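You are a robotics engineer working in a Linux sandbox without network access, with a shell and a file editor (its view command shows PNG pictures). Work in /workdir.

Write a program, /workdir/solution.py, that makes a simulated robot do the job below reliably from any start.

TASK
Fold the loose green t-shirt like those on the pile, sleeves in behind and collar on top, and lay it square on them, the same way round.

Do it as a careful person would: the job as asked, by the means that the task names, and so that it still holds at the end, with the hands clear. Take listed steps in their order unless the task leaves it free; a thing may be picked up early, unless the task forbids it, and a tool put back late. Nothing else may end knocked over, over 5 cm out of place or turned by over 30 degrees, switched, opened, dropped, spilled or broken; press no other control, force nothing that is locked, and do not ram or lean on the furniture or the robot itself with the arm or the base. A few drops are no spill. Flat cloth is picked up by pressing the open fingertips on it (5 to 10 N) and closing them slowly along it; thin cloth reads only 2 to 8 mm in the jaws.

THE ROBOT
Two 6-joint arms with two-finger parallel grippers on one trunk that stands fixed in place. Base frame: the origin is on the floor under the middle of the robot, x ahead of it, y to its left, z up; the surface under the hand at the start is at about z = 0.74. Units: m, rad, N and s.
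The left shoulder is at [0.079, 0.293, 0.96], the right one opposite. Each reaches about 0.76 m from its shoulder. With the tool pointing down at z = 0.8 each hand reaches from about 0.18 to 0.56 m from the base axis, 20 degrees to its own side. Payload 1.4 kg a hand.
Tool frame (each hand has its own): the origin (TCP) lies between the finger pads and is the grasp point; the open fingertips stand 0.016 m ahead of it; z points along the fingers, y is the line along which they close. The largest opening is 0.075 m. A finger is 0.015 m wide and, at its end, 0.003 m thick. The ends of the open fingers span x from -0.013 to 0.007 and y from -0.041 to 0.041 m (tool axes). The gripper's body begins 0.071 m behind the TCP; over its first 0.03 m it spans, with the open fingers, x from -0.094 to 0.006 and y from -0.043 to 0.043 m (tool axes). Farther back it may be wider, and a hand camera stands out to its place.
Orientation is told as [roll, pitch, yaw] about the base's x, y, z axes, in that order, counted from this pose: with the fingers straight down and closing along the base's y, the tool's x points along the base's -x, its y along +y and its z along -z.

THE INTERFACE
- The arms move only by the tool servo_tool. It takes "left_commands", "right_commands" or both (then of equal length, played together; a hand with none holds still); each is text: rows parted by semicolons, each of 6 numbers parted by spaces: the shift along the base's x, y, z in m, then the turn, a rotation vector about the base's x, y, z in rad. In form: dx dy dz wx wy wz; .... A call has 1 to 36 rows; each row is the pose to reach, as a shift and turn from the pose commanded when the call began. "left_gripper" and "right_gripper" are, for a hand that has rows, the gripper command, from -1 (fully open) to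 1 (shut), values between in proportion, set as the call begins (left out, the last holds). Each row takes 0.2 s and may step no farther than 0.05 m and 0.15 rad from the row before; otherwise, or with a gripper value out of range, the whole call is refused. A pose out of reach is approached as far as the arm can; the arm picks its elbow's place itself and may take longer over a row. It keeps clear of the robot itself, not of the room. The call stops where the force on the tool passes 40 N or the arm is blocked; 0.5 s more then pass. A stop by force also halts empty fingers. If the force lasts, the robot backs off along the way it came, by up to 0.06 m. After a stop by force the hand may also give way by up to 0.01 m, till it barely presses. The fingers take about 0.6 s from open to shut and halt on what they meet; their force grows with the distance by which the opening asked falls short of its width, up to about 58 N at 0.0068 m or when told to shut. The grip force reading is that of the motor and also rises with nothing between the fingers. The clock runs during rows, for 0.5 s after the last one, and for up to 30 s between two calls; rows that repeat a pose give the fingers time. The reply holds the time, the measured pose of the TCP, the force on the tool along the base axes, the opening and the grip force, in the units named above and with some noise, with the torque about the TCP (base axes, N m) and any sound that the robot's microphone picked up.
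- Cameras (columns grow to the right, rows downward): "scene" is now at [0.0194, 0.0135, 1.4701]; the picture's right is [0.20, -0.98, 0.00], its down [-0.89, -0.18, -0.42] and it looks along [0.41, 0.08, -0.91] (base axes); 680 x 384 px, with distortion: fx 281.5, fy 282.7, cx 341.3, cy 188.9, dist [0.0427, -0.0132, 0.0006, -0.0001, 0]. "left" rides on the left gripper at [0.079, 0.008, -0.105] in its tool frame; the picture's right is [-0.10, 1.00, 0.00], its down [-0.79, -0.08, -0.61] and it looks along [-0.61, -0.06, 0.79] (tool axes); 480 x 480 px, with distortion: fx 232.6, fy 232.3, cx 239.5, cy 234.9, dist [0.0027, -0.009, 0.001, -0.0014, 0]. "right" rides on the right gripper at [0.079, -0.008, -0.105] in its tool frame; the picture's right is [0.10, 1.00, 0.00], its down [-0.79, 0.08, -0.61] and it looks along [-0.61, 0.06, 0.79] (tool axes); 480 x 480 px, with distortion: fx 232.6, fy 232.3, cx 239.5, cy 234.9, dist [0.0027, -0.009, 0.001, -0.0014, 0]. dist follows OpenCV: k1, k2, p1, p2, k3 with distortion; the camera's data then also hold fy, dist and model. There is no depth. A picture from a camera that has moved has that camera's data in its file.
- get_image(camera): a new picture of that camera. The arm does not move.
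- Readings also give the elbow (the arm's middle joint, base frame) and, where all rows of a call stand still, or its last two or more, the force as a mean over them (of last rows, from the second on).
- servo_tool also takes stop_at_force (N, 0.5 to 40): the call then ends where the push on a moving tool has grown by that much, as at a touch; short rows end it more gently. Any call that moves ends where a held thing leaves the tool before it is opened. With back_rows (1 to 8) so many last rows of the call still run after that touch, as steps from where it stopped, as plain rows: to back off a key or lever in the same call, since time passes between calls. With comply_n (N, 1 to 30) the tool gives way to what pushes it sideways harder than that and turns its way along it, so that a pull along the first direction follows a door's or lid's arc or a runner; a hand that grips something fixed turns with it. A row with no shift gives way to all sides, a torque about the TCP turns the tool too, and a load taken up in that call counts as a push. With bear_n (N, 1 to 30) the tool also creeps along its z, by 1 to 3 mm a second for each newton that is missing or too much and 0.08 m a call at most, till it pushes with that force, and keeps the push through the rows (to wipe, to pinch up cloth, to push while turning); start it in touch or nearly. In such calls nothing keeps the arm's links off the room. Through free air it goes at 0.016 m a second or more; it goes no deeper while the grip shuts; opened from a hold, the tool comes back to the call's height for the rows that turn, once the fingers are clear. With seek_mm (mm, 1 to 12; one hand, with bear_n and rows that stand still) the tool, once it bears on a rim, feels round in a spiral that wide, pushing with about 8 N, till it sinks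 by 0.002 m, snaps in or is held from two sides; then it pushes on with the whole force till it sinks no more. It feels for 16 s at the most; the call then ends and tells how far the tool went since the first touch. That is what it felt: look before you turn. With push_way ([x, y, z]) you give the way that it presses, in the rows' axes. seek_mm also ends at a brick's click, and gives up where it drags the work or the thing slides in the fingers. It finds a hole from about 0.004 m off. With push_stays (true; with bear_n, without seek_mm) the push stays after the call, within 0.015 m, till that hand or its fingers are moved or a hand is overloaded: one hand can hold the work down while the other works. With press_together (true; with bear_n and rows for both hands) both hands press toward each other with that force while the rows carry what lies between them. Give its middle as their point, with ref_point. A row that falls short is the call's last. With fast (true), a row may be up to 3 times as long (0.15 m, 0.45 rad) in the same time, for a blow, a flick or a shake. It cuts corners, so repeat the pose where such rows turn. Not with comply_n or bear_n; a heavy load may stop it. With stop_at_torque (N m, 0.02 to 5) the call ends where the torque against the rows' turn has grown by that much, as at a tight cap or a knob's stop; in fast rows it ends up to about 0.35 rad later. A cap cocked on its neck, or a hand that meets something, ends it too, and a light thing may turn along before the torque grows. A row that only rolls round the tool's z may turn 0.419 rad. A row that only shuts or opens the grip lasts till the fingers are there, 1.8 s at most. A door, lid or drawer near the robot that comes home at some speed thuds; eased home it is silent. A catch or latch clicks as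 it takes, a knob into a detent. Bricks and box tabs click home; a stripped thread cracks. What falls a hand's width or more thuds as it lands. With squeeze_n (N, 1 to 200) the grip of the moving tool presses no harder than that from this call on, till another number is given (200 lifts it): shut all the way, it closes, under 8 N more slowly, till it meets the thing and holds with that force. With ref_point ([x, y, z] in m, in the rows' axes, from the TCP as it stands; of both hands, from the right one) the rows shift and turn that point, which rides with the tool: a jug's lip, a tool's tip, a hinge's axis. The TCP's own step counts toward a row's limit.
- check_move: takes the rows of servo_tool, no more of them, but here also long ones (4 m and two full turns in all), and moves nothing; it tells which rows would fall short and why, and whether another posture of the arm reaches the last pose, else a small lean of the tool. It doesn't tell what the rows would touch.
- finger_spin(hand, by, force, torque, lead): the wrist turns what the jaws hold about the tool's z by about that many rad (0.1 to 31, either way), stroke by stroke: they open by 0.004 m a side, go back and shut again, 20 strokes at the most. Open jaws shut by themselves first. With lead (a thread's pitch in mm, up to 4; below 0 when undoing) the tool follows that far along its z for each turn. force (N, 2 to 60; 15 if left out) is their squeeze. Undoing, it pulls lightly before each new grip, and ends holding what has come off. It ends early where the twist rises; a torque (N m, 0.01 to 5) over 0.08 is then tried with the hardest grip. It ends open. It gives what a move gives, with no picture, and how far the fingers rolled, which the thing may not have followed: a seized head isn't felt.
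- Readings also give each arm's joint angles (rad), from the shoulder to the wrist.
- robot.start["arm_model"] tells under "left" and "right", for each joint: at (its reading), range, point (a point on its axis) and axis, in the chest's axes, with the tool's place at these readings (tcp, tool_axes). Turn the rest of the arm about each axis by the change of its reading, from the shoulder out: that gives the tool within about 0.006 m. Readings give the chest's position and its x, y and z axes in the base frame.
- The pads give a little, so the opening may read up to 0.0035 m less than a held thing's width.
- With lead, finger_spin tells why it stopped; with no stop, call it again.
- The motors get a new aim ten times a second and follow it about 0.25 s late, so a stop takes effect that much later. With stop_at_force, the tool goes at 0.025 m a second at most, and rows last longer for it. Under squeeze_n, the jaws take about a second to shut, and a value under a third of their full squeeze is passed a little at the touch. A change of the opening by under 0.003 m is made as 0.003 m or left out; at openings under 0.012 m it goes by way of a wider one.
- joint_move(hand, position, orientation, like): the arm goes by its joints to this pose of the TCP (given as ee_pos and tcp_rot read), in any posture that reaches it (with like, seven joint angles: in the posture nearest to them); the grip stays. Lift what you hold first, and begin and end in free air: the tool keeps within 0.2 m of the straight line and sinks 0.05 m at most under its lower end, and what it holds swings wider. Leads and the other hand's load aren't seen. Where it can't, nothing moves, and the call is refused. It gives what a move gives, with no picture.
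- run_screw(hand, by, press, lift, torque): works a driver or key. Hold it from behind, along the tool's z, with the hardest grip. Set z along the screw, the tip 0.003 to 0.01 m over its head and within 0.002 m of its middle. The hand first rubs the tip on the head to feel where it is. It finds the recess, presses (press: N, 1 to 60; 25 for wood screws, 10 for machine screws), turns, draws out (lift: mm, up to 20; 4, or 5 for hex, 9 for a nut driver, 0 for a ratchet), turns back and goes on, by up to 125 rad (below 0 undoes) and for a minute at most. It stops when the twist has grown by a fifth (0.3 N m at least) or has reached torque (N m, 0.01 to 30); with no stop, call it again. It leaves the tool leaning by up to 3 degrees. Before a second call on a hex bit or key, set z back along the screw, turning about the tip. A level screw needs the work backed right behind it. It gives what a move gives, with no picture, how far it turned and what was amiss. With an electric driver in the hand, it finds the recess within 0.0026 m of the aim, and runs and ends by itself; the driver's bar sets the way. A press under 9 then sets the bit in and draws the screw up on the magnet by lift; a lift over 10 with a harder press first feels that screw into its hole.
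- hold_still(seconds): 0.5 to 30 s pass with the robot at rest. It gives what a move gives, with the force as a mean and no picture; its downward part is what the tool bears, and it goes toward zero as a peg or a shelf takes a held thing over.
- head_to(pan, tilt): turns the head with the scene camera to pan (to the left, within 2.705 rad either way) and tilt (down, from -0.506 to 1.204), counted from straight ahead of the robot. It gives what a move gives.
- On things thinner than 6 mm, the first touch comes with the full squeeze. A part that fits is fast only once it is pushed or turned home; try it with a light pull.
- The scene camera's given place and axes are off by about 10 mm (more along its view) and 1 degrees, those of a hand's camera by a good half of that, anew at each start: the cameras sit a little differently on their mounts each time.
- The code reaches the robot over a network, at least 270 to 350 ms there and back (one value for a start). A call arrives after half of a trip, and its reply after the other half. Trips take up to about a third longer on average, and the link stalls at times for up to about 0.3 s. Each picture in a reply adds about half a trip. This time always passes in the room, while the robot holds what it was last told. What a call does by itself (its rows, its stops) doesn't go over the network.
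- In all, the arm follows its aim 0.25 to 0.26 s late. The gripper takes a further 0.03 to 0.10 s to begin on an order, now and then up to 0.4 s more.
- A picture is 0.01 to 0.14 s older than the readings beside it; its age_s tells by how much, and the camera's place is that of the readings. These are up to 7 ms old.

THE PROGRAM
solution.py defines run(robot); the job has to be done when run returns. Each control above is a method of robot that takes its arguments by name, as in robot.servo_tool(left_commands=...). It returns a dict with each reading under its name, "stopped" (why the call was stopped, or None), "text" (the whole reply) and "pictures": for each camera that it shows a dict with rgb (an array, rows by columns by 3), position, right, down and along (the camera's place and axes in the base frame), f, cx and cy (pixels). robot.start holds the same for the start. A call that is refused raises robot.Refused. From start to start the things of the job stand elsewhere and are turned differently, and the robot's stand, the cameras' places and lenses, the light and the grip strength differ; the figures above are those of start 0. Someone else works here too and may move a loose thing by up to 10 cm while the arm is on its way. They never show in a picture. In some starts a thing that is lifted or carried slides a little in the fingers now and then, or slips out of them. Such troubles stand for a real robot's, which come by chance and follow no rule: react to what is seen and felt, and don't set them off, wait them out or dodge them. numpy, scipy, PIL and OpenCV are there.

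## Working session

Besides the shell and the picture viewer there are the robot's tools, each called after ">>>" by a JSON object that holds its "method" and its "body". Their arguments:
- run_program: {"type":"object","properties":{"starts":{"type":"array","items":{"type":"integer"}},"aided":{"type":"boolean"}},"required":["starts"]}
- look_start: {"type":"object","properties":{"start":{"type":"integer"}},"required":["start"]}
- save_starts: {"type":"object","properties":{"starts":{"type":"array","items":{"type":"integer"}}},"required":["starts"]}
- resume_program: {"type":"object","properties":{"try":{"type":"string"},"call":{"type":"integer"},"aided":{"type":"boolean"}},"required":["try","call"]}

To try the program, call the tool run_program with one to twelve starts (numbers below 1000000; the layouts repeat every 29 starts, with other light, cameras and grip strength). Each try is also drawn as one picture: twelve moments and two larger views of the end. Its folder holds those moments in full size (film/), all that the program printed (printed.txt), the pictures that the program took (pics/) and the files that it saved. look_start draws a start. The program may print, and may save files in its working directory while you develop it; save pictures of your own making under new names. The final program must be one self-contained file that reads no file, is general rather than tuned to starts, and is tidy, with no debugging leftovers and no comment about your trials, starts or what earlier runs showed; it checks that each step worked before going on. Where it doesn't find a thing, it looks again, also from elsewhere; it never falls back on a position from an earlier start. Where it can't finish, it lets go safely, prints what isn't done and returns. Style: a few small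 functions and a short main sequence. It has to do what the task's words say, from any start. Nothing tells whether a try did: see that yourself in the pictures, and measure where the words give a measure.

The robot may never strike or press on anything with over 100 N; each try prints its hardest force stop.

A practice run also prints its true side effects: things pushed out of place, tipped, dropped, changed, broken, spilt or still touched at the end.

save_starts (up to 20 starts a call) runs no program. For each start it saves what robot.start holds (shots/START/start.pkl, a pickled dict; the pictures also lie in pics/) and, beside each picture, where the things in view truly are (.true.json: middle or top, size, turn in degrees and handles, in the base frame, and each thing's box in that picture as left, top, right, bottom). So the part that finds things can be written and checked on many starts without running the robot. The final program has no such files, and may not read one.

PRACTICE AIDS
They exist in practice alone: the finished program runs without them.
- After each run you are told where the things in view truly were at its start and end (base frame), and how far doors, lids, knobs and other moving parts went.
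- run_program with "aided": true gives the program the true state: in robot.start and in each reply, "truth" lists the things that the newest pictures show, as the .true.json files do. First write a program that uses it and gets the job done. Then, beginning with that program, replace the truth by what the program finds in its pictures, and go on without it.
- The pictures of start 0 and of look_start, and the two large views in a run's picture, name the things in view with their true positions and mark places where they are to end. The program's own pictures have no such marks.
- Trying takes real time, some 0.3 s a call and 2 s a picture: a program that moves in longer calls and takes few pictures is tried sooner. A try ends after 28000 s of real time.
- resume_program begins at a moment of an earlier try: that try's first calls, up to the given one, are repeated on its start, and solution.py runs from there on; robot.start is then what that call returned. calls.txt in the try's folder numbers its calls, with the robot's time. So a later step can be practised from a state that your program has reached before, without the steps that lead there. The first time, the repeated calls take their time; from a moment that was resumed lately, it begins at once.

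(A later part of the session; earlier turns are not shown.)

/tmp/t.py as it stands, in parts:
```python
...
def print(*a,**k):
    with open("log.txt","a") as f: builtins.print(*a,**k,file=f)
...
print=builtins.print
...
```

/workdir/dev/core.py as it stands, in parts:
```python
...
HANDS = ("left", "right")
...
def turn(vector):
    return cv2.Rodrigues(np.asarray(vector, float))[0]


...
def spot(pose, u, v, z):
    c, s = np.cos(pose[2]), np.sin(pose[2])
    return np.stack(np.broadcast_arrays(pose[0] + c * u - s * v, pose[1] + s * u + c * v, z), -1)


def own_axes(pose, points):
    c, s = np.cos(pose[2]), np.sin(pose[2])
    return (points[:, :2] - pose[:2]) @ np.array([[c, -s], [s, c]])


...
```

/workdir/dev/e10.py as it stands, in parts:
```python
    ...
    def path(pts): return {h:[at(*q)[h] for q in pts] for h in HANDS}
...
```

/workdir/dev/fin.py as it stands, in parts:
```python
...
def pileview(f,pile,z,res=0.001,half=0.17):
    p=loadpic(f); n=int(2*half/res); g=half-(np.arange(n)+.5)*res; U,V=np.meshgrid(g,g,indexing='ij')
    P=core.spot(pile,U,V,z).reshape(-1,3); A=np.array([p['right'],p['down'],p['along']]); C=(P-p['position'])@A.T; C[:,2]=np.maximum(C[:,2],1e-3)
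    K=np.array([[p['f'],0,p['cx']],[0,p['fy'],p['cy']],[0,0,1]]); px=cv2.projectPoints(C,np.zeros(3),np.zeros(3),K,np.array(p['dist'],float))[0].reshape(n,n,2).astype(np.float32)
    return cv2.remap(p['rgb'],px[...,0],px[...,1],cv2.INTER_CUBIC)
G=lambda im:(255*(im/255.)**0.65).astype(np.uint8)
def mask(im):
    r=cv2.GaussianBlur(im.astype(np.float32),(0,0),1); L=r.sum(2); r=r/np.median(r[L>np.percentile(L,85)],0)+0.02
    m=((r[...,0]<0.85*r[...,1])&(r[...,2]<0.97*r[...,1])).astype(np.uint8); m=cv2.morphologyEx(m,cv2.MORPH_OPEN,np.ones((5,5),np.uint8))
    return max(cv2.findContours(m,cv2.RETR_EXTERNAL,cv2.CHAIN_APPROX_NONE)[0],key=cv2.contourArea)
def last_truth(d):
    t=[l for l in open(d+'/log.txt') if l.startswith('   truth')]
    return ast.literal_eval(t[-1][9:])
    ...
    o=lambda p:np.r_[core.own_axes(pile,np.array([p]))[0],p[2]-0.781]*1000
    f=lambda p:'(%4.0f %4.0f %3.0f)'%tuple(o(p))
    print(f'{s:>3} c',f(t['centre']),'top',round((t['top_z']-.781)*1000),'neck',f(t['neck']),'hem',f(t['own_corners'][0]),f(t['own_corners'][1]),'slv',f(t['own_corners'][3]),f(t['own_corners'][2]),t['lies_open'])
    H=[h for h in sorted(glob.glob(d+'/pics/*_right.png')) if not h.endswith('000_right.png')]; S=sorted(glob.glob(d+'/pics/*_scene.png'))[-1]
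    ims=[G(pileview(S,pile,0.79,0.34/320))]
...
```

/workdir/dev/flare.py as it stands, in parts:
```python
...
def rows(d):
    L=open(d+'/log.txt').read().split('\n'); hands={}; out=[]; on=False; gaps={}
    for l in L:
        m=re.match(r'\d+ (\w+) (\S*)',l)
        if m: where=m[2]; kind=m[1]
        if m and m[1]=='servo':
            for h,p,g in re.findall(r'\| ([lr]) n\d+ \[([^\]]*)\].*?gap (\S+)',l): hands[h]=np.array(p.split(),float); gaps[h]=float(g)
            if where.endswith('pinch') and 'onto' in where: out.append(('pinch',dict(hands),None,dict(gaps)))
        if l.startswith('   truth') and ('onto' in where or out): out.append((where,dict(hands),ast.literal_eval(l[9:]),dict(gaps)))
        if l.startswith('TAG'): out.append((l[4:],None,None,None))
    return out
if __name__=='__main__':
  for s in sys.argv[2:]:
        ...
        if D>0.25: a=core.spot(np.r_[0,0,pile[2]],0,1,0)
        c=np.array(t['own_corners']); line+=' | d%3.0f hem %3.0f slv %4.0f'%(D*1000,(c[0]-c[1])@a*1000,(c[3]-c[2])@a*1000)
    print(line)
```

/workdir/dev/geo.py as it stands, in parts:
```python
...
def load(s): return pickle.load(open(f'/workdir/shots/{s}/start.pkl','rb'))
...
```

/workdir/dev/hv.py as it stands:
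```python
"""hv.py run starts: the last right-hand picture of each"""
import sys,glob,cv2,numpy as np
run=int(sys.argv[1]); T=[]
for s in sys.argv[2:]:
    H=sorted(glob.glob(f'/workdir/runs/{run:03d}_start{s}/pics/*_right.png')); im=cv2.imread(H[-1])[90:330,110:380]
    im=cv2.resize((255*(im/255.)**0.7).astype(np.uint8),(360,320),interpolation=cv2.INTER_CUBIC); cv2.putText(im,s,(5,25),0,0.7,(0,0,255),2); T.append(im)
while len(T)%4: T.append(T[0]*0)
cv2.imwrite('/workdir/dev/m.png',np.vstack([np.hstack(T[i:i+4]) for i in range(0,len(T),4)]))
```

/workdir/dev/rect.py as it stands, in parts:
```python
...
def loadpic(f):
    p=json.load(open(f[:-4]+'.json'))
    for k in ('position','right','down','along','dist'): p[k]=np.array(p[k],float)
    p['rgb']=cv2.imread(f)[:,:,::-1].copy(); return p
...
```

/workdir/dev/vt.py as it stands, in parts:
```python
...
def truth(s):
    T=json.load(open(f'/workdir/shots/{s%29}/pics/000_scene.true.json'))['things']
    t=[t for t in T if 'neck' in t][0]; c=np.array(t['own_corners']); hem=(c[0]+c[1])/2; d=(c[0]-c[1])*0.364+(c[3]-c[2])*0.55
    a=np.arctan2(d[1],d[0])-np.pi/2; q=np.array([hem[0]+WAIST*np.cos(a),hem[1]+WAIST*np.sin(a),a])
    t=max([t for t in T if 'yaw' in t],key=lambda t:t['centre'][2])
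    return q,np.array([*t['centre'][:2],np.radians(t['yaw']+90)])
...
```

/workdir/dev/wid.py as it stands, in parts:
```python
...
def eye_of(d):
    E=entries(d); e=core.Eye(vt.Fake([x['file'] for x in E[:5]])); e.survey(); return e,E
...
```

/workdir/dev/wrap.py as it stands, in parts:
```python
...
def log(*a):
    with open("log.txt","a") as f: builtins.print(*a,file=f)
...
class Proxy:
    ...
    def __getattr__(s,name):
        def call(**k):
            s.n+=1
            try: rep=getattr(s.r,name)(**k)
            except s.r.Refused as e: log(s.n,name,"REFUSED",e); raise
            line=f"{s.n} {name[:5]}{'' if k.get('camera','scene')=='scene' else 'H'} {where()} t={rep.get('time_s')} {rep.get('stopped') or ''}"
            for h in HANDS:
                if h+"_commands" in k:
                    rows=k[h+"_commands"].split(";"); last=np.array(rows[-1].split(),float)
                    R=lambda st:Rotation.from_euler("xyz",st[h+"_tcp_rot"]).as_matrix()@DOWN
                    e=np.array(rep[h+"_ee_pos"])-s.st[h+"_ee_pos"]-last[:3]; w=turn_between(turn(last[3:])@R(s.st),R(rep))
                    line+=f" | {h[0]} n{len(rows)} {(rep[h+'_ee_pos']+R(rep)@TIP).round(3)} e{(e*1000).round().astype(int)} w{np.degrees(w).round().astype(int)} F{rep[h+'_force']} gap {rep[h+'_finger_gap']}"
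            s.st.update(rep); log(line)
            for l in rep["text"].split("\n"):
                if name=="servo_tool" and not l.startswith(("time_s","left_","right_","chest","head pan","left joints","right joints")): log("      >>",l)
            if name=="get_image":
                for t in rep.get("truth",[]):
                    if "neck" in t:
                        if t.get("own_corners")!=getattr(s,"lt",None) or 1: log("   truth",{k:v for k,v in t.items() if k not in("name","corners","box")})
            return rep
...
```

>>> {"method": "run_program", "body": {"starts": [9,2,5,15,27,3,4,23,16,19,14,20], "aided": true}}

```text
start 9: the program ran to its end; ended at 156 s after 63 calls; force stops 0; side effects: none; picture: runs/026_start9/film.png
truly, at the start (base frame, m): green t-shirt middle [0.465, 0.067, 0.742], its own corners (two of the hem, then the upper outer ends) [[0.187, 0.22, 0.742], [0.227, -0.143, 0.743], [0.621, -0.192, 0.743], [0.561, 0.354, 0.743]], the middle of its top edge [0.688, 0.092, 0.742], 100% lying open; folded green t-shirt middle [0.316, -0.299, 0.771], turned -95.0 degrees; folded green t-shirt middle [0.311, -0.293, 0.75], turned -97.0 degrees
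truly, at the end (base frame, m): green t-shirt middle [0.305, -0.289, 0.797], its own corners (two of the hem, then the upper outer ends) [[0.4, -0.264, 0.792], [0.395, -0.354, 0.787], [0.367, -0.274, 0.802], [0.354, -0.316, 0.795]], the middle of its top edge [0.433, -0.307, 0.783], 28% lying open; folded green t-shirt middle [0.316, -0.299, 0.771], turned -95.0 degrees; folded green t-shirt middle [0.311, -0.293, 0.75], turned -97.0 degrees

start 2: the program ran to its end; ended at 147 s after 64 calls; force stops 0; side effects: none; picture: runs/026_start2/film.png
truly, at the start (base frame, m): green t-shirt middle [0.479, 0.176, 0.742], its own corners (two of the hem, then the upper outer ends) [[0.191, 0.311, 0.742], [0.255, -0.049, 0.743], [0.652, -0.072, 0.743], [0.556, 0.469, 0.743]], the middle of its top edge [0.7, 0.216, 0.742], 100% lying open; folded green t-shirt middle [0.428, -0.303, 0.771], turned -77.0 degrees; folded green t-shirt middle [0.421, -0.299, 0.75], turned -79.0 degrees
truly, at the end (base frame, m): green t-shirt middle [0.415, -0.299, 0.794], its own corners (two of the hem, then the upper outer ends) [[0.489, -0.236, 0.791], [0.534, -0.356, 0.797], [0.477, -0.264, 0.794], [0.461, -0.299, 0.786]], the middle of its top edge [0.534, -0.271, 0.783], 29% lying open; folded green t-shirt middle [0.428, -0.303, 0.771], turned -77.0 degrees; folded green t-shirt middle [0.421, -0.299, 0.75], turned -79.0 degrees

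start 5: the program ran to its end; ended at 149 s after 61 calls; force stops 0; side effects: none; picture: runs/026_start5/film.png
truly, at the start (base frame, m): green t-shirt middle [0.555, 0.172, 0.742], its own corners (two of the hem, then the upper outer ends) [[0.329, 0.395, 0.742], [0.269, 0.036, 0.743], [0.634, -0.119, 0.743], [0.726, 0.422, 0.743]], the middle of its top edge [0.776, 0.135, 0.742], 100% lying open; folded green t-shirt middle [0.416, -0.337, 0.771], turned -77.0 degrees; folded green t-shirt middle [0.409, -0.333, 0.75], turned -80.0 degrees
truly, at the end (base frame, m): green t-shirt middle [0.416, -0.336, 0.796], its own corners (two of the hem, then the upper outer ends) [[0.503, -0.283, 0.79], [0.523, -0.394, 0.789], [0.488, -0.309, 0.799], [0.468, -0.328, 0.788]], the middle of its top edge [0.533, -0.315, 0.782], 29% lying open; folded green t-shirt middle [0.416, -0.337, 0.771], turned -77.0 degrees; folded green t-shirt middle [0.409, -0.333, 0.75], turned -80.0 degrees

start 15: the program ran to its end; ended at 148 s after 63 calls; force stops 0; side effects: none; picture: runs/026_start15/film.png
truly, at the start (base frame, m): green t-shirt middle [0.502, 0.075, 0.742], its own corners (two of the hem, then the upper outer ends) [[0.227, 0.232, 0.742], [0.26, -0.131, 0.743], [0.654, -0.187, 0.743], [0.603, 0.36, 0.743]], the middle of its top edge [0.725, 0.095, 0.742], 100% lying open; folded green t-shirt middle [0.395, -0.311, 0.771], turned -107.0 degrees; folded green t-shirt middle [0.391, -0.304, 0.75], turned -110.0 degrees
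truly, at the end (base frame, m): green t-shirt middle [0.393, -0.288, 0.795], its own corners (two of the hem, then the upper outer ends) [[0.517, -0.286, 0.791], [0.465, -0.389, 0.794], [0.46, -0.312, 0.792], [0.425, -0.324, 0.788]], the middle of its top edge [0.509, -0.299, 0.791], 27% lying open; folded green t-shirt middle [0.394, -0.311, 0.771], turned -107.0 degrees; folded green t-shirt middle [0.39, -0.304, 0.75], turned -110.0 degrees

start 27: the program ran to its end; ended at 142 s after 61 calls; force stops 0; side effects: none; picture: runs/026_start27/film.png
truly, at the start (base frame, m): green t-shirt middle [0.464, 0.091, 0.742], its own corners (two of the hem, then the upper outer ends) [[0.186, 0.244, 0.742], [0.225, -0.118, 0.743], [0.62, -0.168, 0.743], [0.56, 0.377, 0.743]], the middle of its top edge [0.687, 0.115, 0.742], 100% lying open; folded green t-shirt middle [0.358, -0.348, 0.771], turned -102.0 degrees; folded green t-shirt middle [0.353, -0.341, 0.75], turned -104.0 degrees
truly, at the end (base frame, m): green t-shirt middle [0.344, -0.335, 0.796], its own corners (two of the hem, then the upper outer ends) [[0.436, -0.276, 0.787], [0.443, -0.375, 0.793], [0.409, -0.303, 0.802], [0.405, -0.346, 0.787]], the middle of its top edge [0.451, -0.374, 0.783], 27% lying open; folded green t-shirt middle [0.358, -0.348, 0.771], turned -102.0 degrees; folded green t-shirt middle [0.353, -0.341, 0.75], turned -104.0 degrees

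start 3: the program ran to its end; ended at 149 s after 62 calls; force stops 0; side effects: none; picture: runs/026_start3/film.png
truly, at the start (base frame, m): green t-shirt middle [0.448, 0.156, 0.742], its own corners (two of the hem, then the upper outer ends) [[0.181, 0.327, 0.742], [0.197, -0.037, 0.743], [0.587, -0.112, 0.743], [0.563, 0.436, 0.743]], the middle of its top edge [0.672, 0.166, 0.742], 100% lying open; folded green t-shirt middle [0.418, -0.345, 0.771], turned -89.0 degrees; folded green t-shirt middle [0.412, -0.339, 0.75], turned -91.0 degrees
truly, at the end (base frame, m): green t-shirt middle [0.404, -0.345, 0.796], its own corners (two of the hem, then the upper outer ends) [[0.498, -0.294, 0.787], [0.505, -0.379, 0.789], [0.466, -0.317, 0.8], [0.452, -0.34, 0.787]], the middle of its top edge [0.52, -0.355, 0.783], 28% lying open; folded green t-shirt middle [0.418, -0.345, 0.771], turned -89.0 degrees; folded green t-shirt middle [0.412, -0.339, 0.75], turned -91.0 degrees

start 4: the program ran to its end; ended at 179 s after 72 calls; force stops 0; side effects: none; picture: runs/026_start4/film.png
truly, at the start (base frame, m): green t-shirt middle [0.513, -0.018, 0.742], its own corners (two of the hem, then the upper outer ends) [[0.248, 0.156, 0.742], [0.259, -0.208, 0.743], [0.648, -0.288, 0.743], [0.631, 0.26, 0.743]], the middle of its top edge [0.737, -0.011, 0.742], 100% lying open; folded green t-shirt middle [0.427, -0.472, 0.771], turned -69.0 degrees; folded green t-shirt middle [0.419, -0.469, 0.75], turned -71.0 degrees
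truly, at the end (base frame, m): green t-shirt middle [0.4, -0.47, 0.793], its own corners (two of the hem, then the upper outer ends) [[0.493, -0.397, 0.792], [0.526, -0.469, 0.791], [0.445, -0.44, 0.796], [0.45, -0.446, 0.788]], the middle of its top edge [0.512, -0.438, 0.791], 29% lying open; folded green t-shirt middle [0.418, -0.459, 0.771], turned -71.0 degrees; folded green t-shirt middle [0.412, -0.459, 0.75], turned -73.0 degrees

start 23: the program ran to its end; ended at 184 s after 75 calls; force stops 0; side effects: none; picture: runs/026_start23/film.png
truly, at the start (base frame, m): green t-shirt middle [0.516, 0.067, 0.742], its own corners (two of the hem, then the upper outer ends) [[0.235, 0.215, 0.742], [0.282, -0.147, 0.743], [0.677, -0.189, 0.743], [0.607, 0.355, 0.743]], the middle of its top edge [0.738, 0.095, 0.742], 100% lying open; folded green t-shirt middle [0.46, -0.434, 0.771], turned -80.0 degrees; folded green t-shirt middle [0.453, -0.43, 0.75], turned -83.0 degrees
truly, at the end (base frame, m): green t-shirt middle [0.441, -0.416, 0.795], its own corners (two of the hem, then the upper outer ends) [[0.492, -0.314, 0.792], [0.575, -0.461, 0.794], [0.531, -0.397, 0.795], [0.501, -0.392, 0.788]], the middle of its top edge [0.557, -0.404, 0.784], 30% lying open; folded green t-shirt middle [0.451, -0.424, 0.771], turned -75.0 degrees; folded green t-shirt middle [0.446, -0.423, 0.75], turned -78.0 degrees

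start 16: the program ran to its end; ended at 183 s after 70 calls; force stops 0; side effects: none; picture: runs/026_start16/film.png
truly, at the start (base frame, m): green t-shirt middle [0.504, 0.1, 0.742], its own corners (two of the hem, then the upper outer ends) [[0.222, 0.245, 0.742], [0.272, -0.116, 0.743], [0.667, -0.154, 0.743], [0.592, 0.389, 0.743]], the middle of its top edge [0.726, 0.131, 0.742], 100% lying open; folded green t-shirt middle [0.424, -0.391, 0.771], turned -99.0 degrees; folded green t-shirt middle [0.419, -0.385, 0.75], turned -101.0 degrees
truly, at the end (base frame, m): green t-shirt middle [0.426, -0.375, 0.795], its own corners (two of the hem, then the upper outer ends) [[0.54, -0.322, 0.791], [0.506, -0.441, 0.789], [0.483, -0.39, 0.795], [0.476, -0.35, 0.793]], the middle of its top edge [0.545, -0.419, 0.773], 30% lying open; folded green t-shirt middle [0.424, -0.379, 0.771], turned -101.0 degrees; folded green t-shirt middle [0.419, -0.373, 0.75], turned -103.0 degrees

start 19: the program ran to its end; ended at 184 s after 75 calls; force stops 0; side effects: none; picture: runs/026_start19/film.png
truly, at the start (base frame, m): green t-shirt middle [0.456, 0.066, 0.742], its own corners (two of the hem, then the upper outer ends) [[0.189, 0.238, 0.742], [0.204, -0.127, 0.743], [0.594, -0.203, 0.743], [0.571, 0.346, 0.743]], the middle of its top edge [0.68, 0.075, 0.742], 100% lying open; folded green t-shirt middle [0.378, -0.414, 0.771], turned -111.0 degrees; folded green t-shirt middle [0.374, -0.406, 0.75], turned -114.0 degrees
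truly, at the end (base frame, m): green t-shirt middle [0.379, -0.385, 0.791], its own corners (two of the hem, then the upper outer ends) [[0.467, -0.346, 0.783], [0.439, -0.442, 0.8], [0.437, -0.384, 0.793], [0.457, -0.377, 0.793]], the middle of its top edge [0.491, -0.415, 0.783], 29% lying open; folded green t-shirt middle [0.378, -0.406, 0.771], turned -116.0 degrees; folded green t-shirt middle [0.374, -0.401, 0.75], turned -118.0 degrees

start 14: the program ran to its end; ended at 186 s after 72 calls; force stops 0; side effects: none; picture: runs/026_start14/film.png
truly, at the start (base frame, m): green t-shirt middle [0.47, -0.07, 0.742], its own corners (two of the hem, then the upper outer ends) [[0.201, 0.099, 0.742], [0.22, -0.265, 0.743], [0.61, -0.337, 0.743], [0.583, 0.211, 0.743]], the middle of its top edge [0.694, -0.058, 0.742], 100% lying open; folded green t-shirt middle [0.36, -0.545, 0.771], turned -101.0 degrees; folded green t-shirt middle [0.355, -0.538, 0.75], turned -104.0 degrees
truly, at the end (base frame, m): green t-shirt middle [0.364, -0.529, 0.795], its own corners (two of the hem, then the upper outer ends) [[0.465, -0.506, 0.791], [0.447, -0.588, 0.795], [0.431, -0.537, 0.796], [0.426, -0.52, 0.808]], the middle of its top edge [0.488, -0.535, 0.782], 31% lying open; folded green t-shirt middle [0.371, -0.532, 0.771], turned -96.0 degrees; folded green t-shirt middle [0.366, -0.528, 0.75], turned -98.0 degrees

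start 20: the program ran to its end; ended at 178 s after 73 calls; force stops 0; side effects: none; picture: runs/026_start20/film.png
truly, at the start (base frame, m): green t-shirt middle [0.472, 0.137, 0.742], its own corners (two of the hem, then the upper outer ends) [[0.187, 0.277, 0.742], [0.244, -0.083, 0.743], [0.64, -0.114, 0.743], [0.554, 0.428, 0.743]], the middle of its top edge [0.693, 0.172, 0.742], 100% lying open; folded green t-shirt middle [0.472, -0.345, 0.771], turned -94.0 degrees; folded green t-shirt middle [0.467, -0.339, 0.75], turned -97.0 degrees
truly, at the end (base frame, m): green t-shirt middle [0.464, -0.318, 0.795], its own corners (two of the hem, then the upper outer ends) [[0.57, -0.263, 0.788], [0.567, -0.402, 0.788], [0.505, -0.294, 0.8], [0.539, -0.323, 0.787]], the middle of its top edge [0.586, -0.319, 0.783], 29% lying open; folded green t-shirt middle [0.471, -0.327, 0.771], turned -93.0 degrees; folded green t-shirt middle [0.467, -0.326, 0.75], turned -96.0 degrees
```

```bash
cd /workdir/dev; python3 - <<'E'
s=open('wrap.py').read()
s=s.replace('''                    if "neck" in t:
''','''                    if "yaw" in t and t["centre"][2]>0.76: log("   pile",[*t["centre"][:2],t["yaw"]+90])
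                    if "neck" in t:
''')
open('wrap.py','w').write(s)
for st,p in {4:(0.418,-0.459,19),23:(0.451,-0.424,15),16:(0.424,-0.379,-11),19:(0.378,-0.406,-26),14:(0.371,-0.532,-6),20:(0.471,-0.327,-3)}.items():
    open(f'/workdir/runs/026_start{st}/log.txt','a').write(f'   pile {list(p)}\n')
E
cat > end.py <<'E'
"""end.py run starts: final head view (mount calibrated) in the true pile's axes, with measures"""
import sys,glob,ast; sys.path.insert(0,'/workdir/dev')
from fin import *
import wid
def calibrated(f,e):
    p=loadpic(f); A=np.array([p['right'],p['down'],p['along']]).T
    p['position']=p['position']+A@e.mount[:3]; B=A@core.turn(e.mount[3:]); p['right'],p['down'],p['along']=B.T; return p
def view(p,pile,z,N,half):
    g=half-(np.arange(N)+.5)*2*half/N; U,V=np.meshgrid(g,g,indexing='ij')
    P=core.spot(pile,U,V,z).reshape(-1,3); A=np.array([p['right'],p['down'],p['along']]); C=(P-p['position'])@A.T
    K=np.array([[p['f'],0,p['cx']],[0,p['fy'],p['cy']],[0,0,1]]); px=cv2.projectPoints(C,np.zeros(3),np.zeros(3),K,np.array(p['dist'],float))[0].reshape(N,N,2).astype(np.float32)
    return cv2.remap(p['rgb'],px[...,0],px[...,1],cv2.INTER_CUBIC)
def true_pile(d,s):
    t=[l for l in open(d+'/log.txt') if l.startswith('   pile')]
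    if not t: return vt.truth(int(s)%29)[1]
    p=np.array(ast.literal_eval(t[-1][8:]),float); p[2]=np.radians(p[2]); return p
if __name__=='__main__':
  run=int(sys.argv[1]); tiles=[]; N=320
  for s in sys.argv[2:]:
    d=f'/workdir/runs/{run:03d}_start{s}'; pile=true_pile(d,s); t=last_truth(d); e,E=wid.eye_of(d)
    o=lambda p:np.r_[core.own_axes(pile,np.array([p]))[0],p[2]-0.781]*1000
    f=lambda p:'(%4.0f %4.0f %3.0f)'%tuple(o(p))
    im=view(calibrated(sorted(glob.glob(d+'/pics/*_scene.png'))[-1],e),pile,0.80,N,0.18); c=mask(im)[:,0]; uv=(N/2-c[:,::-1]-0.5)*360/N
    w=lambda u:(lambda q:'%4.0f/%4.0f'%(q.max(),q.min()) if len(q) else '   -    ')(uv[abs(uv[:,0]-u)<12,1])
    print(f'{s:>3} c',f(t['centre']),'top',round((t['top_z']-.781)*1000),'neck',f(t['neck']),'hem',f(t['own_corners'][0]),f(t['own_corners'][1]),'slv %3.0f'%(o(t['own_corners'][3])-o(t['own_corners'][2]))[1],'| v@-80',w(-80),'@0',w(0),'@75',w(75),'far %3.0f'%uv[:,0].max())
    im=G(im); k=N/0.36; cv2.rectangle(im,(int(N/2-0.1075*k),int(N/2-0.122*k)),(int(N/2+0.1075*k),int(N/2+0.122*k)),(255,0,0),1)
    cv2.putText(im,s,(5,N-5),0,0.6,(255,0,0),2); tiles.append(im)
  while len(tiles)%4: tiles.append(tiles[0]*0)
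  cv2.imwrite('/workdir/dev/m.png',np.vstack([np.hstack(tiles[i:i+4]) for i in range(0,len(tiles),4)])[:,:,::-1])
E
S="9 2 5 15 27 3 4 23 16 19 14 20"; python3 wid.py 26 $S; python3 flare.py 26 $S; python3 hv.py 26 $S; cp m.png m1.png; python3 end.py 26 $S
```

```text
  9  84  1.0 |  95  -97 =193 |  96  -94 =190 |  94  -95 =189 |  92  -93 =185 |  96  -95 =191  neck   -8 hem   30  -27 slv  -64   46 top 22
  9  30 0.99 |  92 -152 =244 |  92  -90 =182 |  93  -90 =183 |  92  -92 =184 |  94  -95 =189  neck  -10 hem   26  -27 slv  -65   44 top 22
  9  30  1.0 |  91 -123 =214 |  92  -90 =183 |  93  -90 =183 |  91  -92 =183 |  94  -96 =190  neck  -10 hem   25  -27 slv  -65   43 top 22
  2  80 0.88 |  99 -105 =205 |  99  -96 =195 |  94  -96 =190 |  93  -92 =185 |  96  -95 =191  neck   -2 hem   32  -40 slv  -56   19 top 27
  2  30 0.99 |  97 -102 =199 |  96  -96 =192 |  95  -92 =186 |  91  -92 =183 |  92  -95 =187  neck   -5 hem   33  -38 slv  -55   20 top 25
  5  85  1.0 |  94 -100 =194 | 101  -97 =198 | 101  -99 =200 |  96 -100 =196 |  99  -95 =194  neck   -1 hem   29  -29 slv  -53   49 top 28
  5  29  1.0 |  95 -100 =195 |  98  -96 =194 |  97  -96 =193 |  94  -97 =191 |  98  -97 =195  neck   -2 hem   33  -29 slv  -53   47 top 26
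 15  81 0.99 |  90  -91 =182 |  91  -91 =182 |  93  -90 =183 |  93  -92 =185 |  96  -94 =190  neck   12 hem    4  -20 slv  -52   50 top 24
 15  31 0.99 |  90 -154 =244 |  90  -87 =177 |  92  -85 =177 |  92  -89 =181 |  91  -92 =184  neck    8 hem    8  -24 slv  -53   46 top 24
 27  82  1.0 |  96  -94 =190 |  93  -93 =186 |  96  -96 =192 |  94  -93 =187 |  98  -97 =196  neck   -5 hem   42  -19 slv  -55   51 top 25
 27  29  1.0 |  95  -94 =188 |  92  -92 =184 |  94  -93 =187 |  92  -92 =184 |  96  -96 =192  neck   -9 hem   40  -22 slv  -56   51 top 24
  3  83  1.0 | 104 -103 =207 | 100 -100 =200 |  98  -99 =197 |  98  -98 =196 | 101 -100 =202  neck  -10 hem   47  -33 slv  -49   44 top 23
  3  29 0.96 | 102 -105 =206 |  98 -100 =198 |  98  -96 =195 |  98  -97 =195 |  98  -99 =196  neck  -11 hem   49  -38 slv  -49   45 top 23
  4  81  1.0 | 100 -107 =207 | 100  -99 =199 |  99  -98 =197 |  99 -100 =198 | 100 -100 =200  neck    7 hem   34  -40 slv  -40   46 top 22
  4  29  1.0 |  97 -109 =206 |  99  -98 =197 |  99  -94 =193 |  97  -99 =195 |  97 -101 =197  neck   -0 hem   29  -55 slv  -42   42 top 23
 23  81 0.98 |  99 -101 =199 |  99  -97 =195 |  96  -97 =193 |  95  -95 =190 | 101 -100 =201  neck  -15 hem   32  -36 slv  -43   54 top 23
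 23  30 0.94 |  96 -102 =198 |  97  -96 =193 |  96  -91 =188 |  95  -94 =189 |  96  -99 =195  neck  -17 hem   33  -41 slv  -44   52 top 23
 16  84  1.0 | 101 -102 =203 | 100 -101 =202 |  99 -101 =201 | 102 -101 =203 | 103 -104 =206  neck    1 hem   48  -33 slv   19   49 top 23
 16  28  1.0 | 100 -102 =203 |  98 -100 =198 |  97  -97 =194 | 100  -98 =198 | 101 -104 =205  neck    1 hem   48  -44 slv   20   49 top 21
 19  74 0.95 |  98  -96 =193 |  97  -95 =192 |  95  -98 =193 |  98  -96 =194 | 100 -103 =203  neck   18 hem   49  -31 slv  -34   35 top 26
 19  32 0.95 |  94  -87 =181 |  98  -95 =193 |  97  -95 =191 |  96  -95 =191 |  96 -101 =197  neck   15 hem   45  -38 slv  -31   31 top 24
 19  32 0.95 |  94  -99 =193 |  98  -96 =194 |  96  -94 =191 |  96  -94 =190 |  96 -101 =197  neck   14 hem   45  -38 slv  -31   31 top 24
 14  84 0.98 |  99 -103 =202 | 101  -99 =200 | 101 -104 =205 | 102 -106 =208 | 107 -105 =211  neck   17 hem   34  -36 slv  -54   27 top 22
 14  29 0.99 |  98 -103 =202 |  99  -98 =197 | 100 -100 =200 | 101 -103 =204 | 104 -106 =209  neck   15 hem   34  -37 slv  -54   27 top 21
 20  85  1.0 |  94 -108 =202 |  99  -94 =193 |  98  -94 =192 |  95  -97 =192 |  98 -103 =201  neck    3 hem   20  -48 slv  -70   31 top 23
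 20  30 0.99 |  95 -102 =197 |  97  -94 =192 |  97  -93 =190 |  95  -95 =190 |  96 -101 =197  neck    1 hem   24  -41 slv  -70   32 top 23
  9 | d1164 hem  51 slv  -82 | d129 hem  52 slv -108 | d879 hem  51 slv  -82 pinch 105 g6.2/7.5 | d118 hem  90 slv  -22 | d1173 hem  90 slv  -43 | d946 hem  90 slv  -43
  2 | d1160 hem  71 slv  -71 | d126 hem  71 slv  -75 pinch 105 g7.9/7.9 | d117 hem 119 slv  -48 | d1170 hem 127 slv  -31 | d966 hem 127 slv  -31
  5 | d1163 hem  59 slv  -97 | d127 hem  62 slv -100 pinch 105 g5.0/7.2 | d117 hem 103 slv  -19 | d1167 hem 113 slv  -14 | d998 hem 113 slv  -14
 15 | d1163 hem  28 slv  -79 | d126 hem  32 slv -100 pinch 105 g8.1/7.1 | d118 hem  98 slv  -21 | d1172 hem 114 slv  -22 | d949 hem 114 slv  -22
 27 | d1162 hem  52 slv  -77 | d127 hem  62 slv -107 pinch 103 g5.8/6.9 | d117 hem  86 slv  -38 | d1172 hem  95 slv  -43 | d986 hem  95 slv  -43
  3 | d1162 hem  80 slv  -83 | d126 hem  87 slv  -94 pinch 105 g8.0/8.5 | d117 hem  79 slv  -29 | d1167 hem  85 slv  -23 | d1005 hem  85 slv  -23
  4 | d1171 hem  83 slv  -86 | d122 hem  84 slv  -84 pinch 105 g7.4/8.2 | d118 hem  84 slv  -12 | d1172 hem  78 slv   -7 | d1176 hem  79 slv   -7 | d1136 hem  79 slv   -7
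 23 | d1170 hem  73 slv  -84 | d127 hem  73 slv  -96 pinch 107 g6.8/6.5 | d115 hem 146 slv   11 | d1172 hem 160 slv   10 | d1172 hem 159 slv   10 | d1100 hem 159 slv   10
 16 | d1167 hem  69 slv  -47 | d128 hem  92 slv  -30 pinch 105 g4.5/6.6 | d113 hem 100 slv   18 | d1173 hem 124 slv   38 | d1170 hem 123 slv   38 | d1041 hem 123 slv   38
 19 | d1173 hem  35 slv  -76 | d124 hem  83 slv  -61 | d878 hem  35 slv  -76 pinch 107 g6.6/6.9 | d115 hem 119 slv    3 | d1179 hem  99 slv   14 | d1169 hem 100 slv   14 | d1048 hem 100 slv   14
 14 | d1169 hem  51 slv  -78 | d126 hem  72 slv  -81 pinch 104 g6.2/7.1 | d117 hem  85 slv   14 | d1171 hem  84 slv   16 | d1172 hem  84 slv   16 | d1188 hem  84 slv   16
 20 | d1170 hem  57 slv  -90 | d127 hem  66 slv -102 pinch 102 g6.2/8.0 | d119 hem 125 slv  -24 | d1171 hem 140 slv  -27 | d1172 hem 139 slv  -27 | d1006 hem 139 slv  -27
  9 c ( -12    9  16) top 48 neck ( 117    2   2) hem (  81   42  11) (  83  -48   6) slv -43 | v@-80  111/ -88 @0  118/ -93 @75  124/-100 far 112
  2 c ( -12    7  13) top 38 neck ( 110    7   2) hem (  75   52  10) (  91  -75  16) slv -31 | v@-80  116/ -95 @0  121/ -98 @75  128/-107 far 120
  5 c (   0    1  15) top 41 neck ( 119   -5   1) hem (  97   33   9) (  91  -80   8) slv -14 | v@-80  119/ -98 @0  122/-112 @75  125/-129 far 122
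 15 c (  -9   21  14) top 43 neck ( 106   45  10) hem ( 109   60  10) (  90  -54  13) slv -22 | v@-80  118/ -88 @0  136/ -92 @75  136/ -94 far 109
 27 c ( -16   10  15) top 42 neck (  96   -6   2) hem (  61   87   6) (  89   -9  12) slv -43 | v@-80  112/-101 @0  127/ -95 @75  139/ -97 far 105
  3 c ( -14    0  15) top 40 neck ( 102  -12   2) hem (  81   50   6) (  86  -36   8) slv -23 | v@-80  115/-106 @0  119/-113 @75  122/-115 far 104
  4 c ( -21   -5  12) top 33 neck (  96  -11  10) hem (  91   34  11) (  99  -45  10) slv  -7 | v@-80  127/-116 @0  129/-122 @75  132/-106 far 111
 23 c (  -8   10  14) top 44 neck ( 108   -8   3) hem (  68   96  11) ( 110  -68  13) slv  13 | v@-80  124/-101 @0  125/-105 @75  138/-106 far 118
 16 c (   1    4  14) top 42 neck ( 126  -16  -8) hem ( 103   78  10) (  92  -45   8) slv  38 | v@-80  112/-107 @0  120/-115 @75  128/-110 far 115
 19 c (  -8   19  10) top 43 neck ( 106   41   2) hem (  54   93   2) (  71   -6  19) slv  15 | v@-80  121/ -92 @0  140/ -95 @75  123/ -92 far 107
 14 c (  -7    2  14) top 36 neck ( 117    9   1) hem (  91   36  10) (  81  -48  14) slv  16 | v@-80  121/-107 @0  131/-115 @75  132/-115 far 118
 20 c (  -7    9  14) top 38 neck ( 114   14   2) hem (  96   69   7) ( 100  -70   7) slv -27 | v@-80  110/-100 @0  121/ -98 @75  127/-109 far 112
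```

View /workdir/dev/m.png

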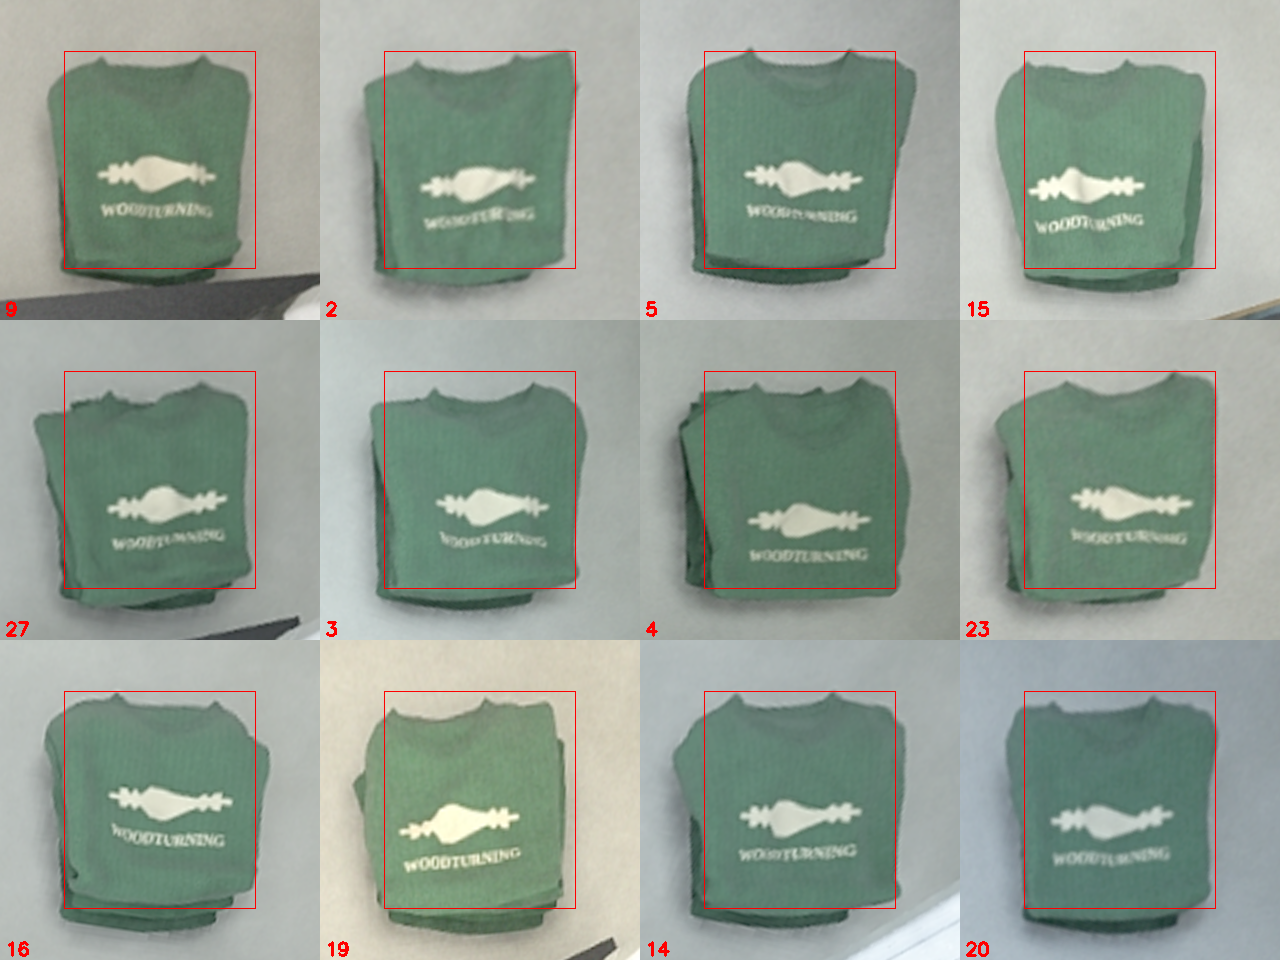

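View /workdir/dev/m1.png

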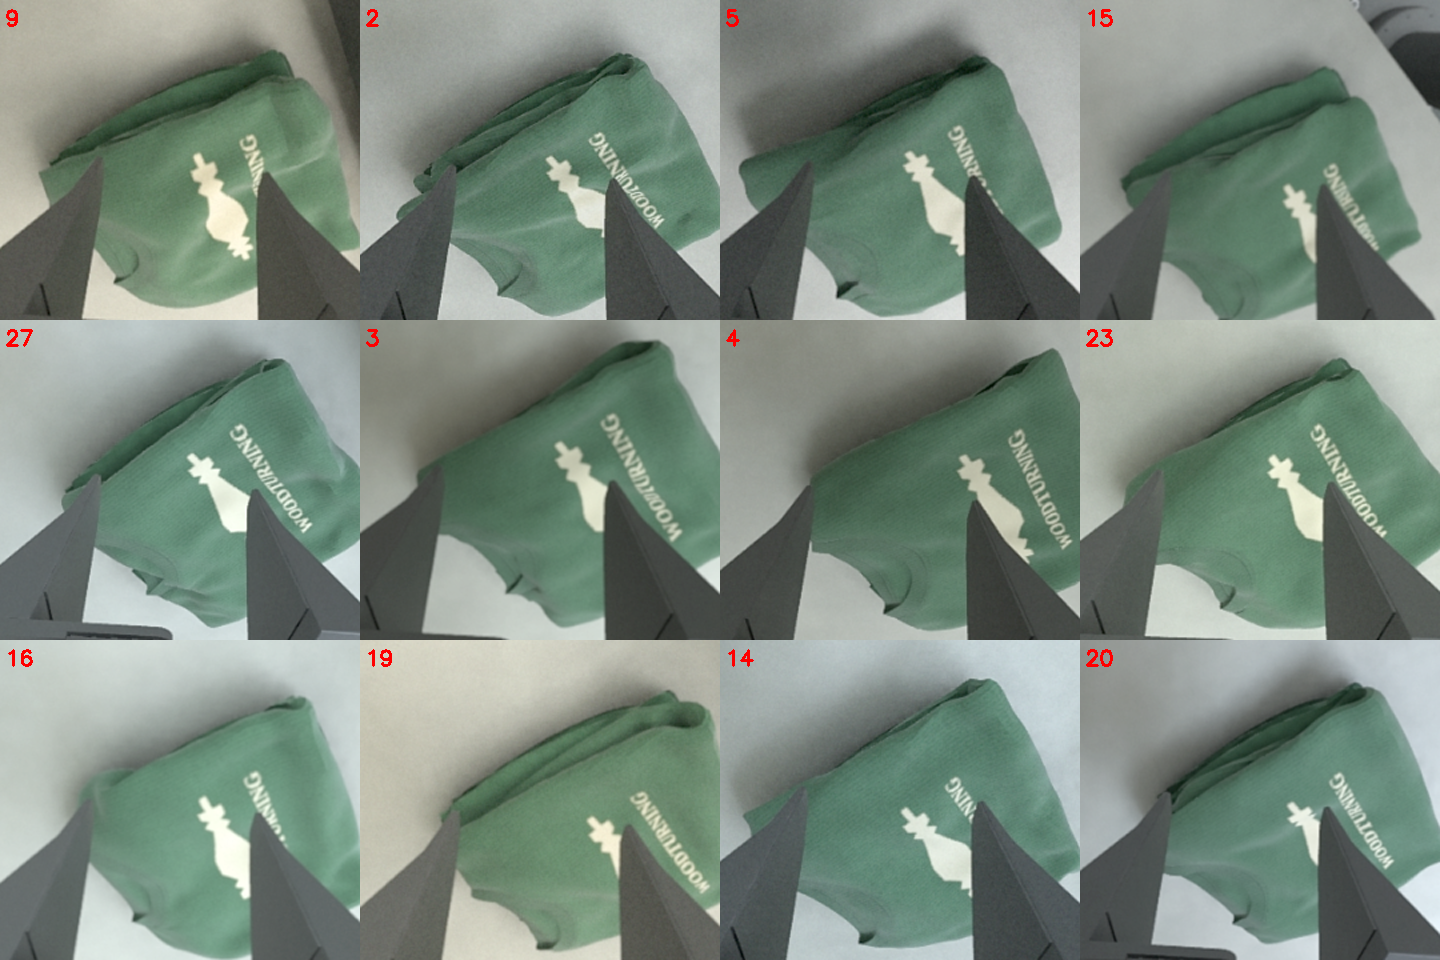

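```bash
cd /workdir/dev; cp core.py core_026.py; python3 - <<'E'
import sys,pickle,glob,json; sys.path.insert(0,'/workdir/dev')
from core import *
from rect import *
st=pickle.load(open('/workdir/shots/0/start.pkl','rb')); print(st.keys()); print(json.dumps(st['arm_model']['left'],default=lambda x:np.round(x,4).tolist())[:1500])
ims=[]
for s in (0,15,19):
    ims.append(np.hstack([cv2.imread(f'/workdir/shots/{s}/pics/000_{h}.png') for h in HANDS]))
cv2.imwrite('m.png',cv2.resize(np.vstack(ims),None,fx=0.8,fy=0.8))
E
```

```text
dict_keys(['stopped', 'text', 'time_s', 'left_ee_pos', 'left_tcp_rot', 'left_force', 'left_wrist_torque', 'left_finger_gap', 'left_gripper_force', 'left_joint angles', 'left_elbow', 'right_ee_pos', 'right_tcp_rot', 'right_force', 'right_wrist_torque', 'right_finger_gap', 'right_gripper_force', 'right_joint angles', 'right_elbow', 'chest position', 'chest axes', 'head pan, tilt', 'pictures', 'arm_model'])
{"at": [0.33196, 0.30718, 0.0, 1.57743, 1.25402, 1.56434, 0.32742], "range": [[-2.58309, 3.01942], [-1.53589, 2.05949], [0.0, 0.0], [0.03491, 3.05433], [-1.53589, 1.53589], [0.03491, 3.10669], [-2.05949, 2.05949]], "point": [[0.06, 0.3, -0.0409], [0.0789, 0.2935, 0.0], [0.0789, 0.2935, 0.0], [0.1544, 0.2674, 0.2516], [0.3922, 0.1855, 0.2331], [0.4297, 0.1725, 0.1592], [0.3924, 0.1852, 0.1238]], "axis": [[0.0, 0.0, -1.0], [0.3259, 0.9454, 0.0], [0.0, 0.0, 0.0], [0.3259, 0.9454, 0.0], [0.3259, 0.9454, 0.0], [0.9454, -0.3259, 0.0031], [-0.0008, 0.0071, 1.0]], "slides": [false, false, false, false, false, false, false], "tcp": [0.3485, 0.1844, -0.0072], "tool_axes": [[-1.0, 0.0045, -0.0008], [0.0045, 1.0, -0.0071], [0.0008, -0.0071, -1.0]]}
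```

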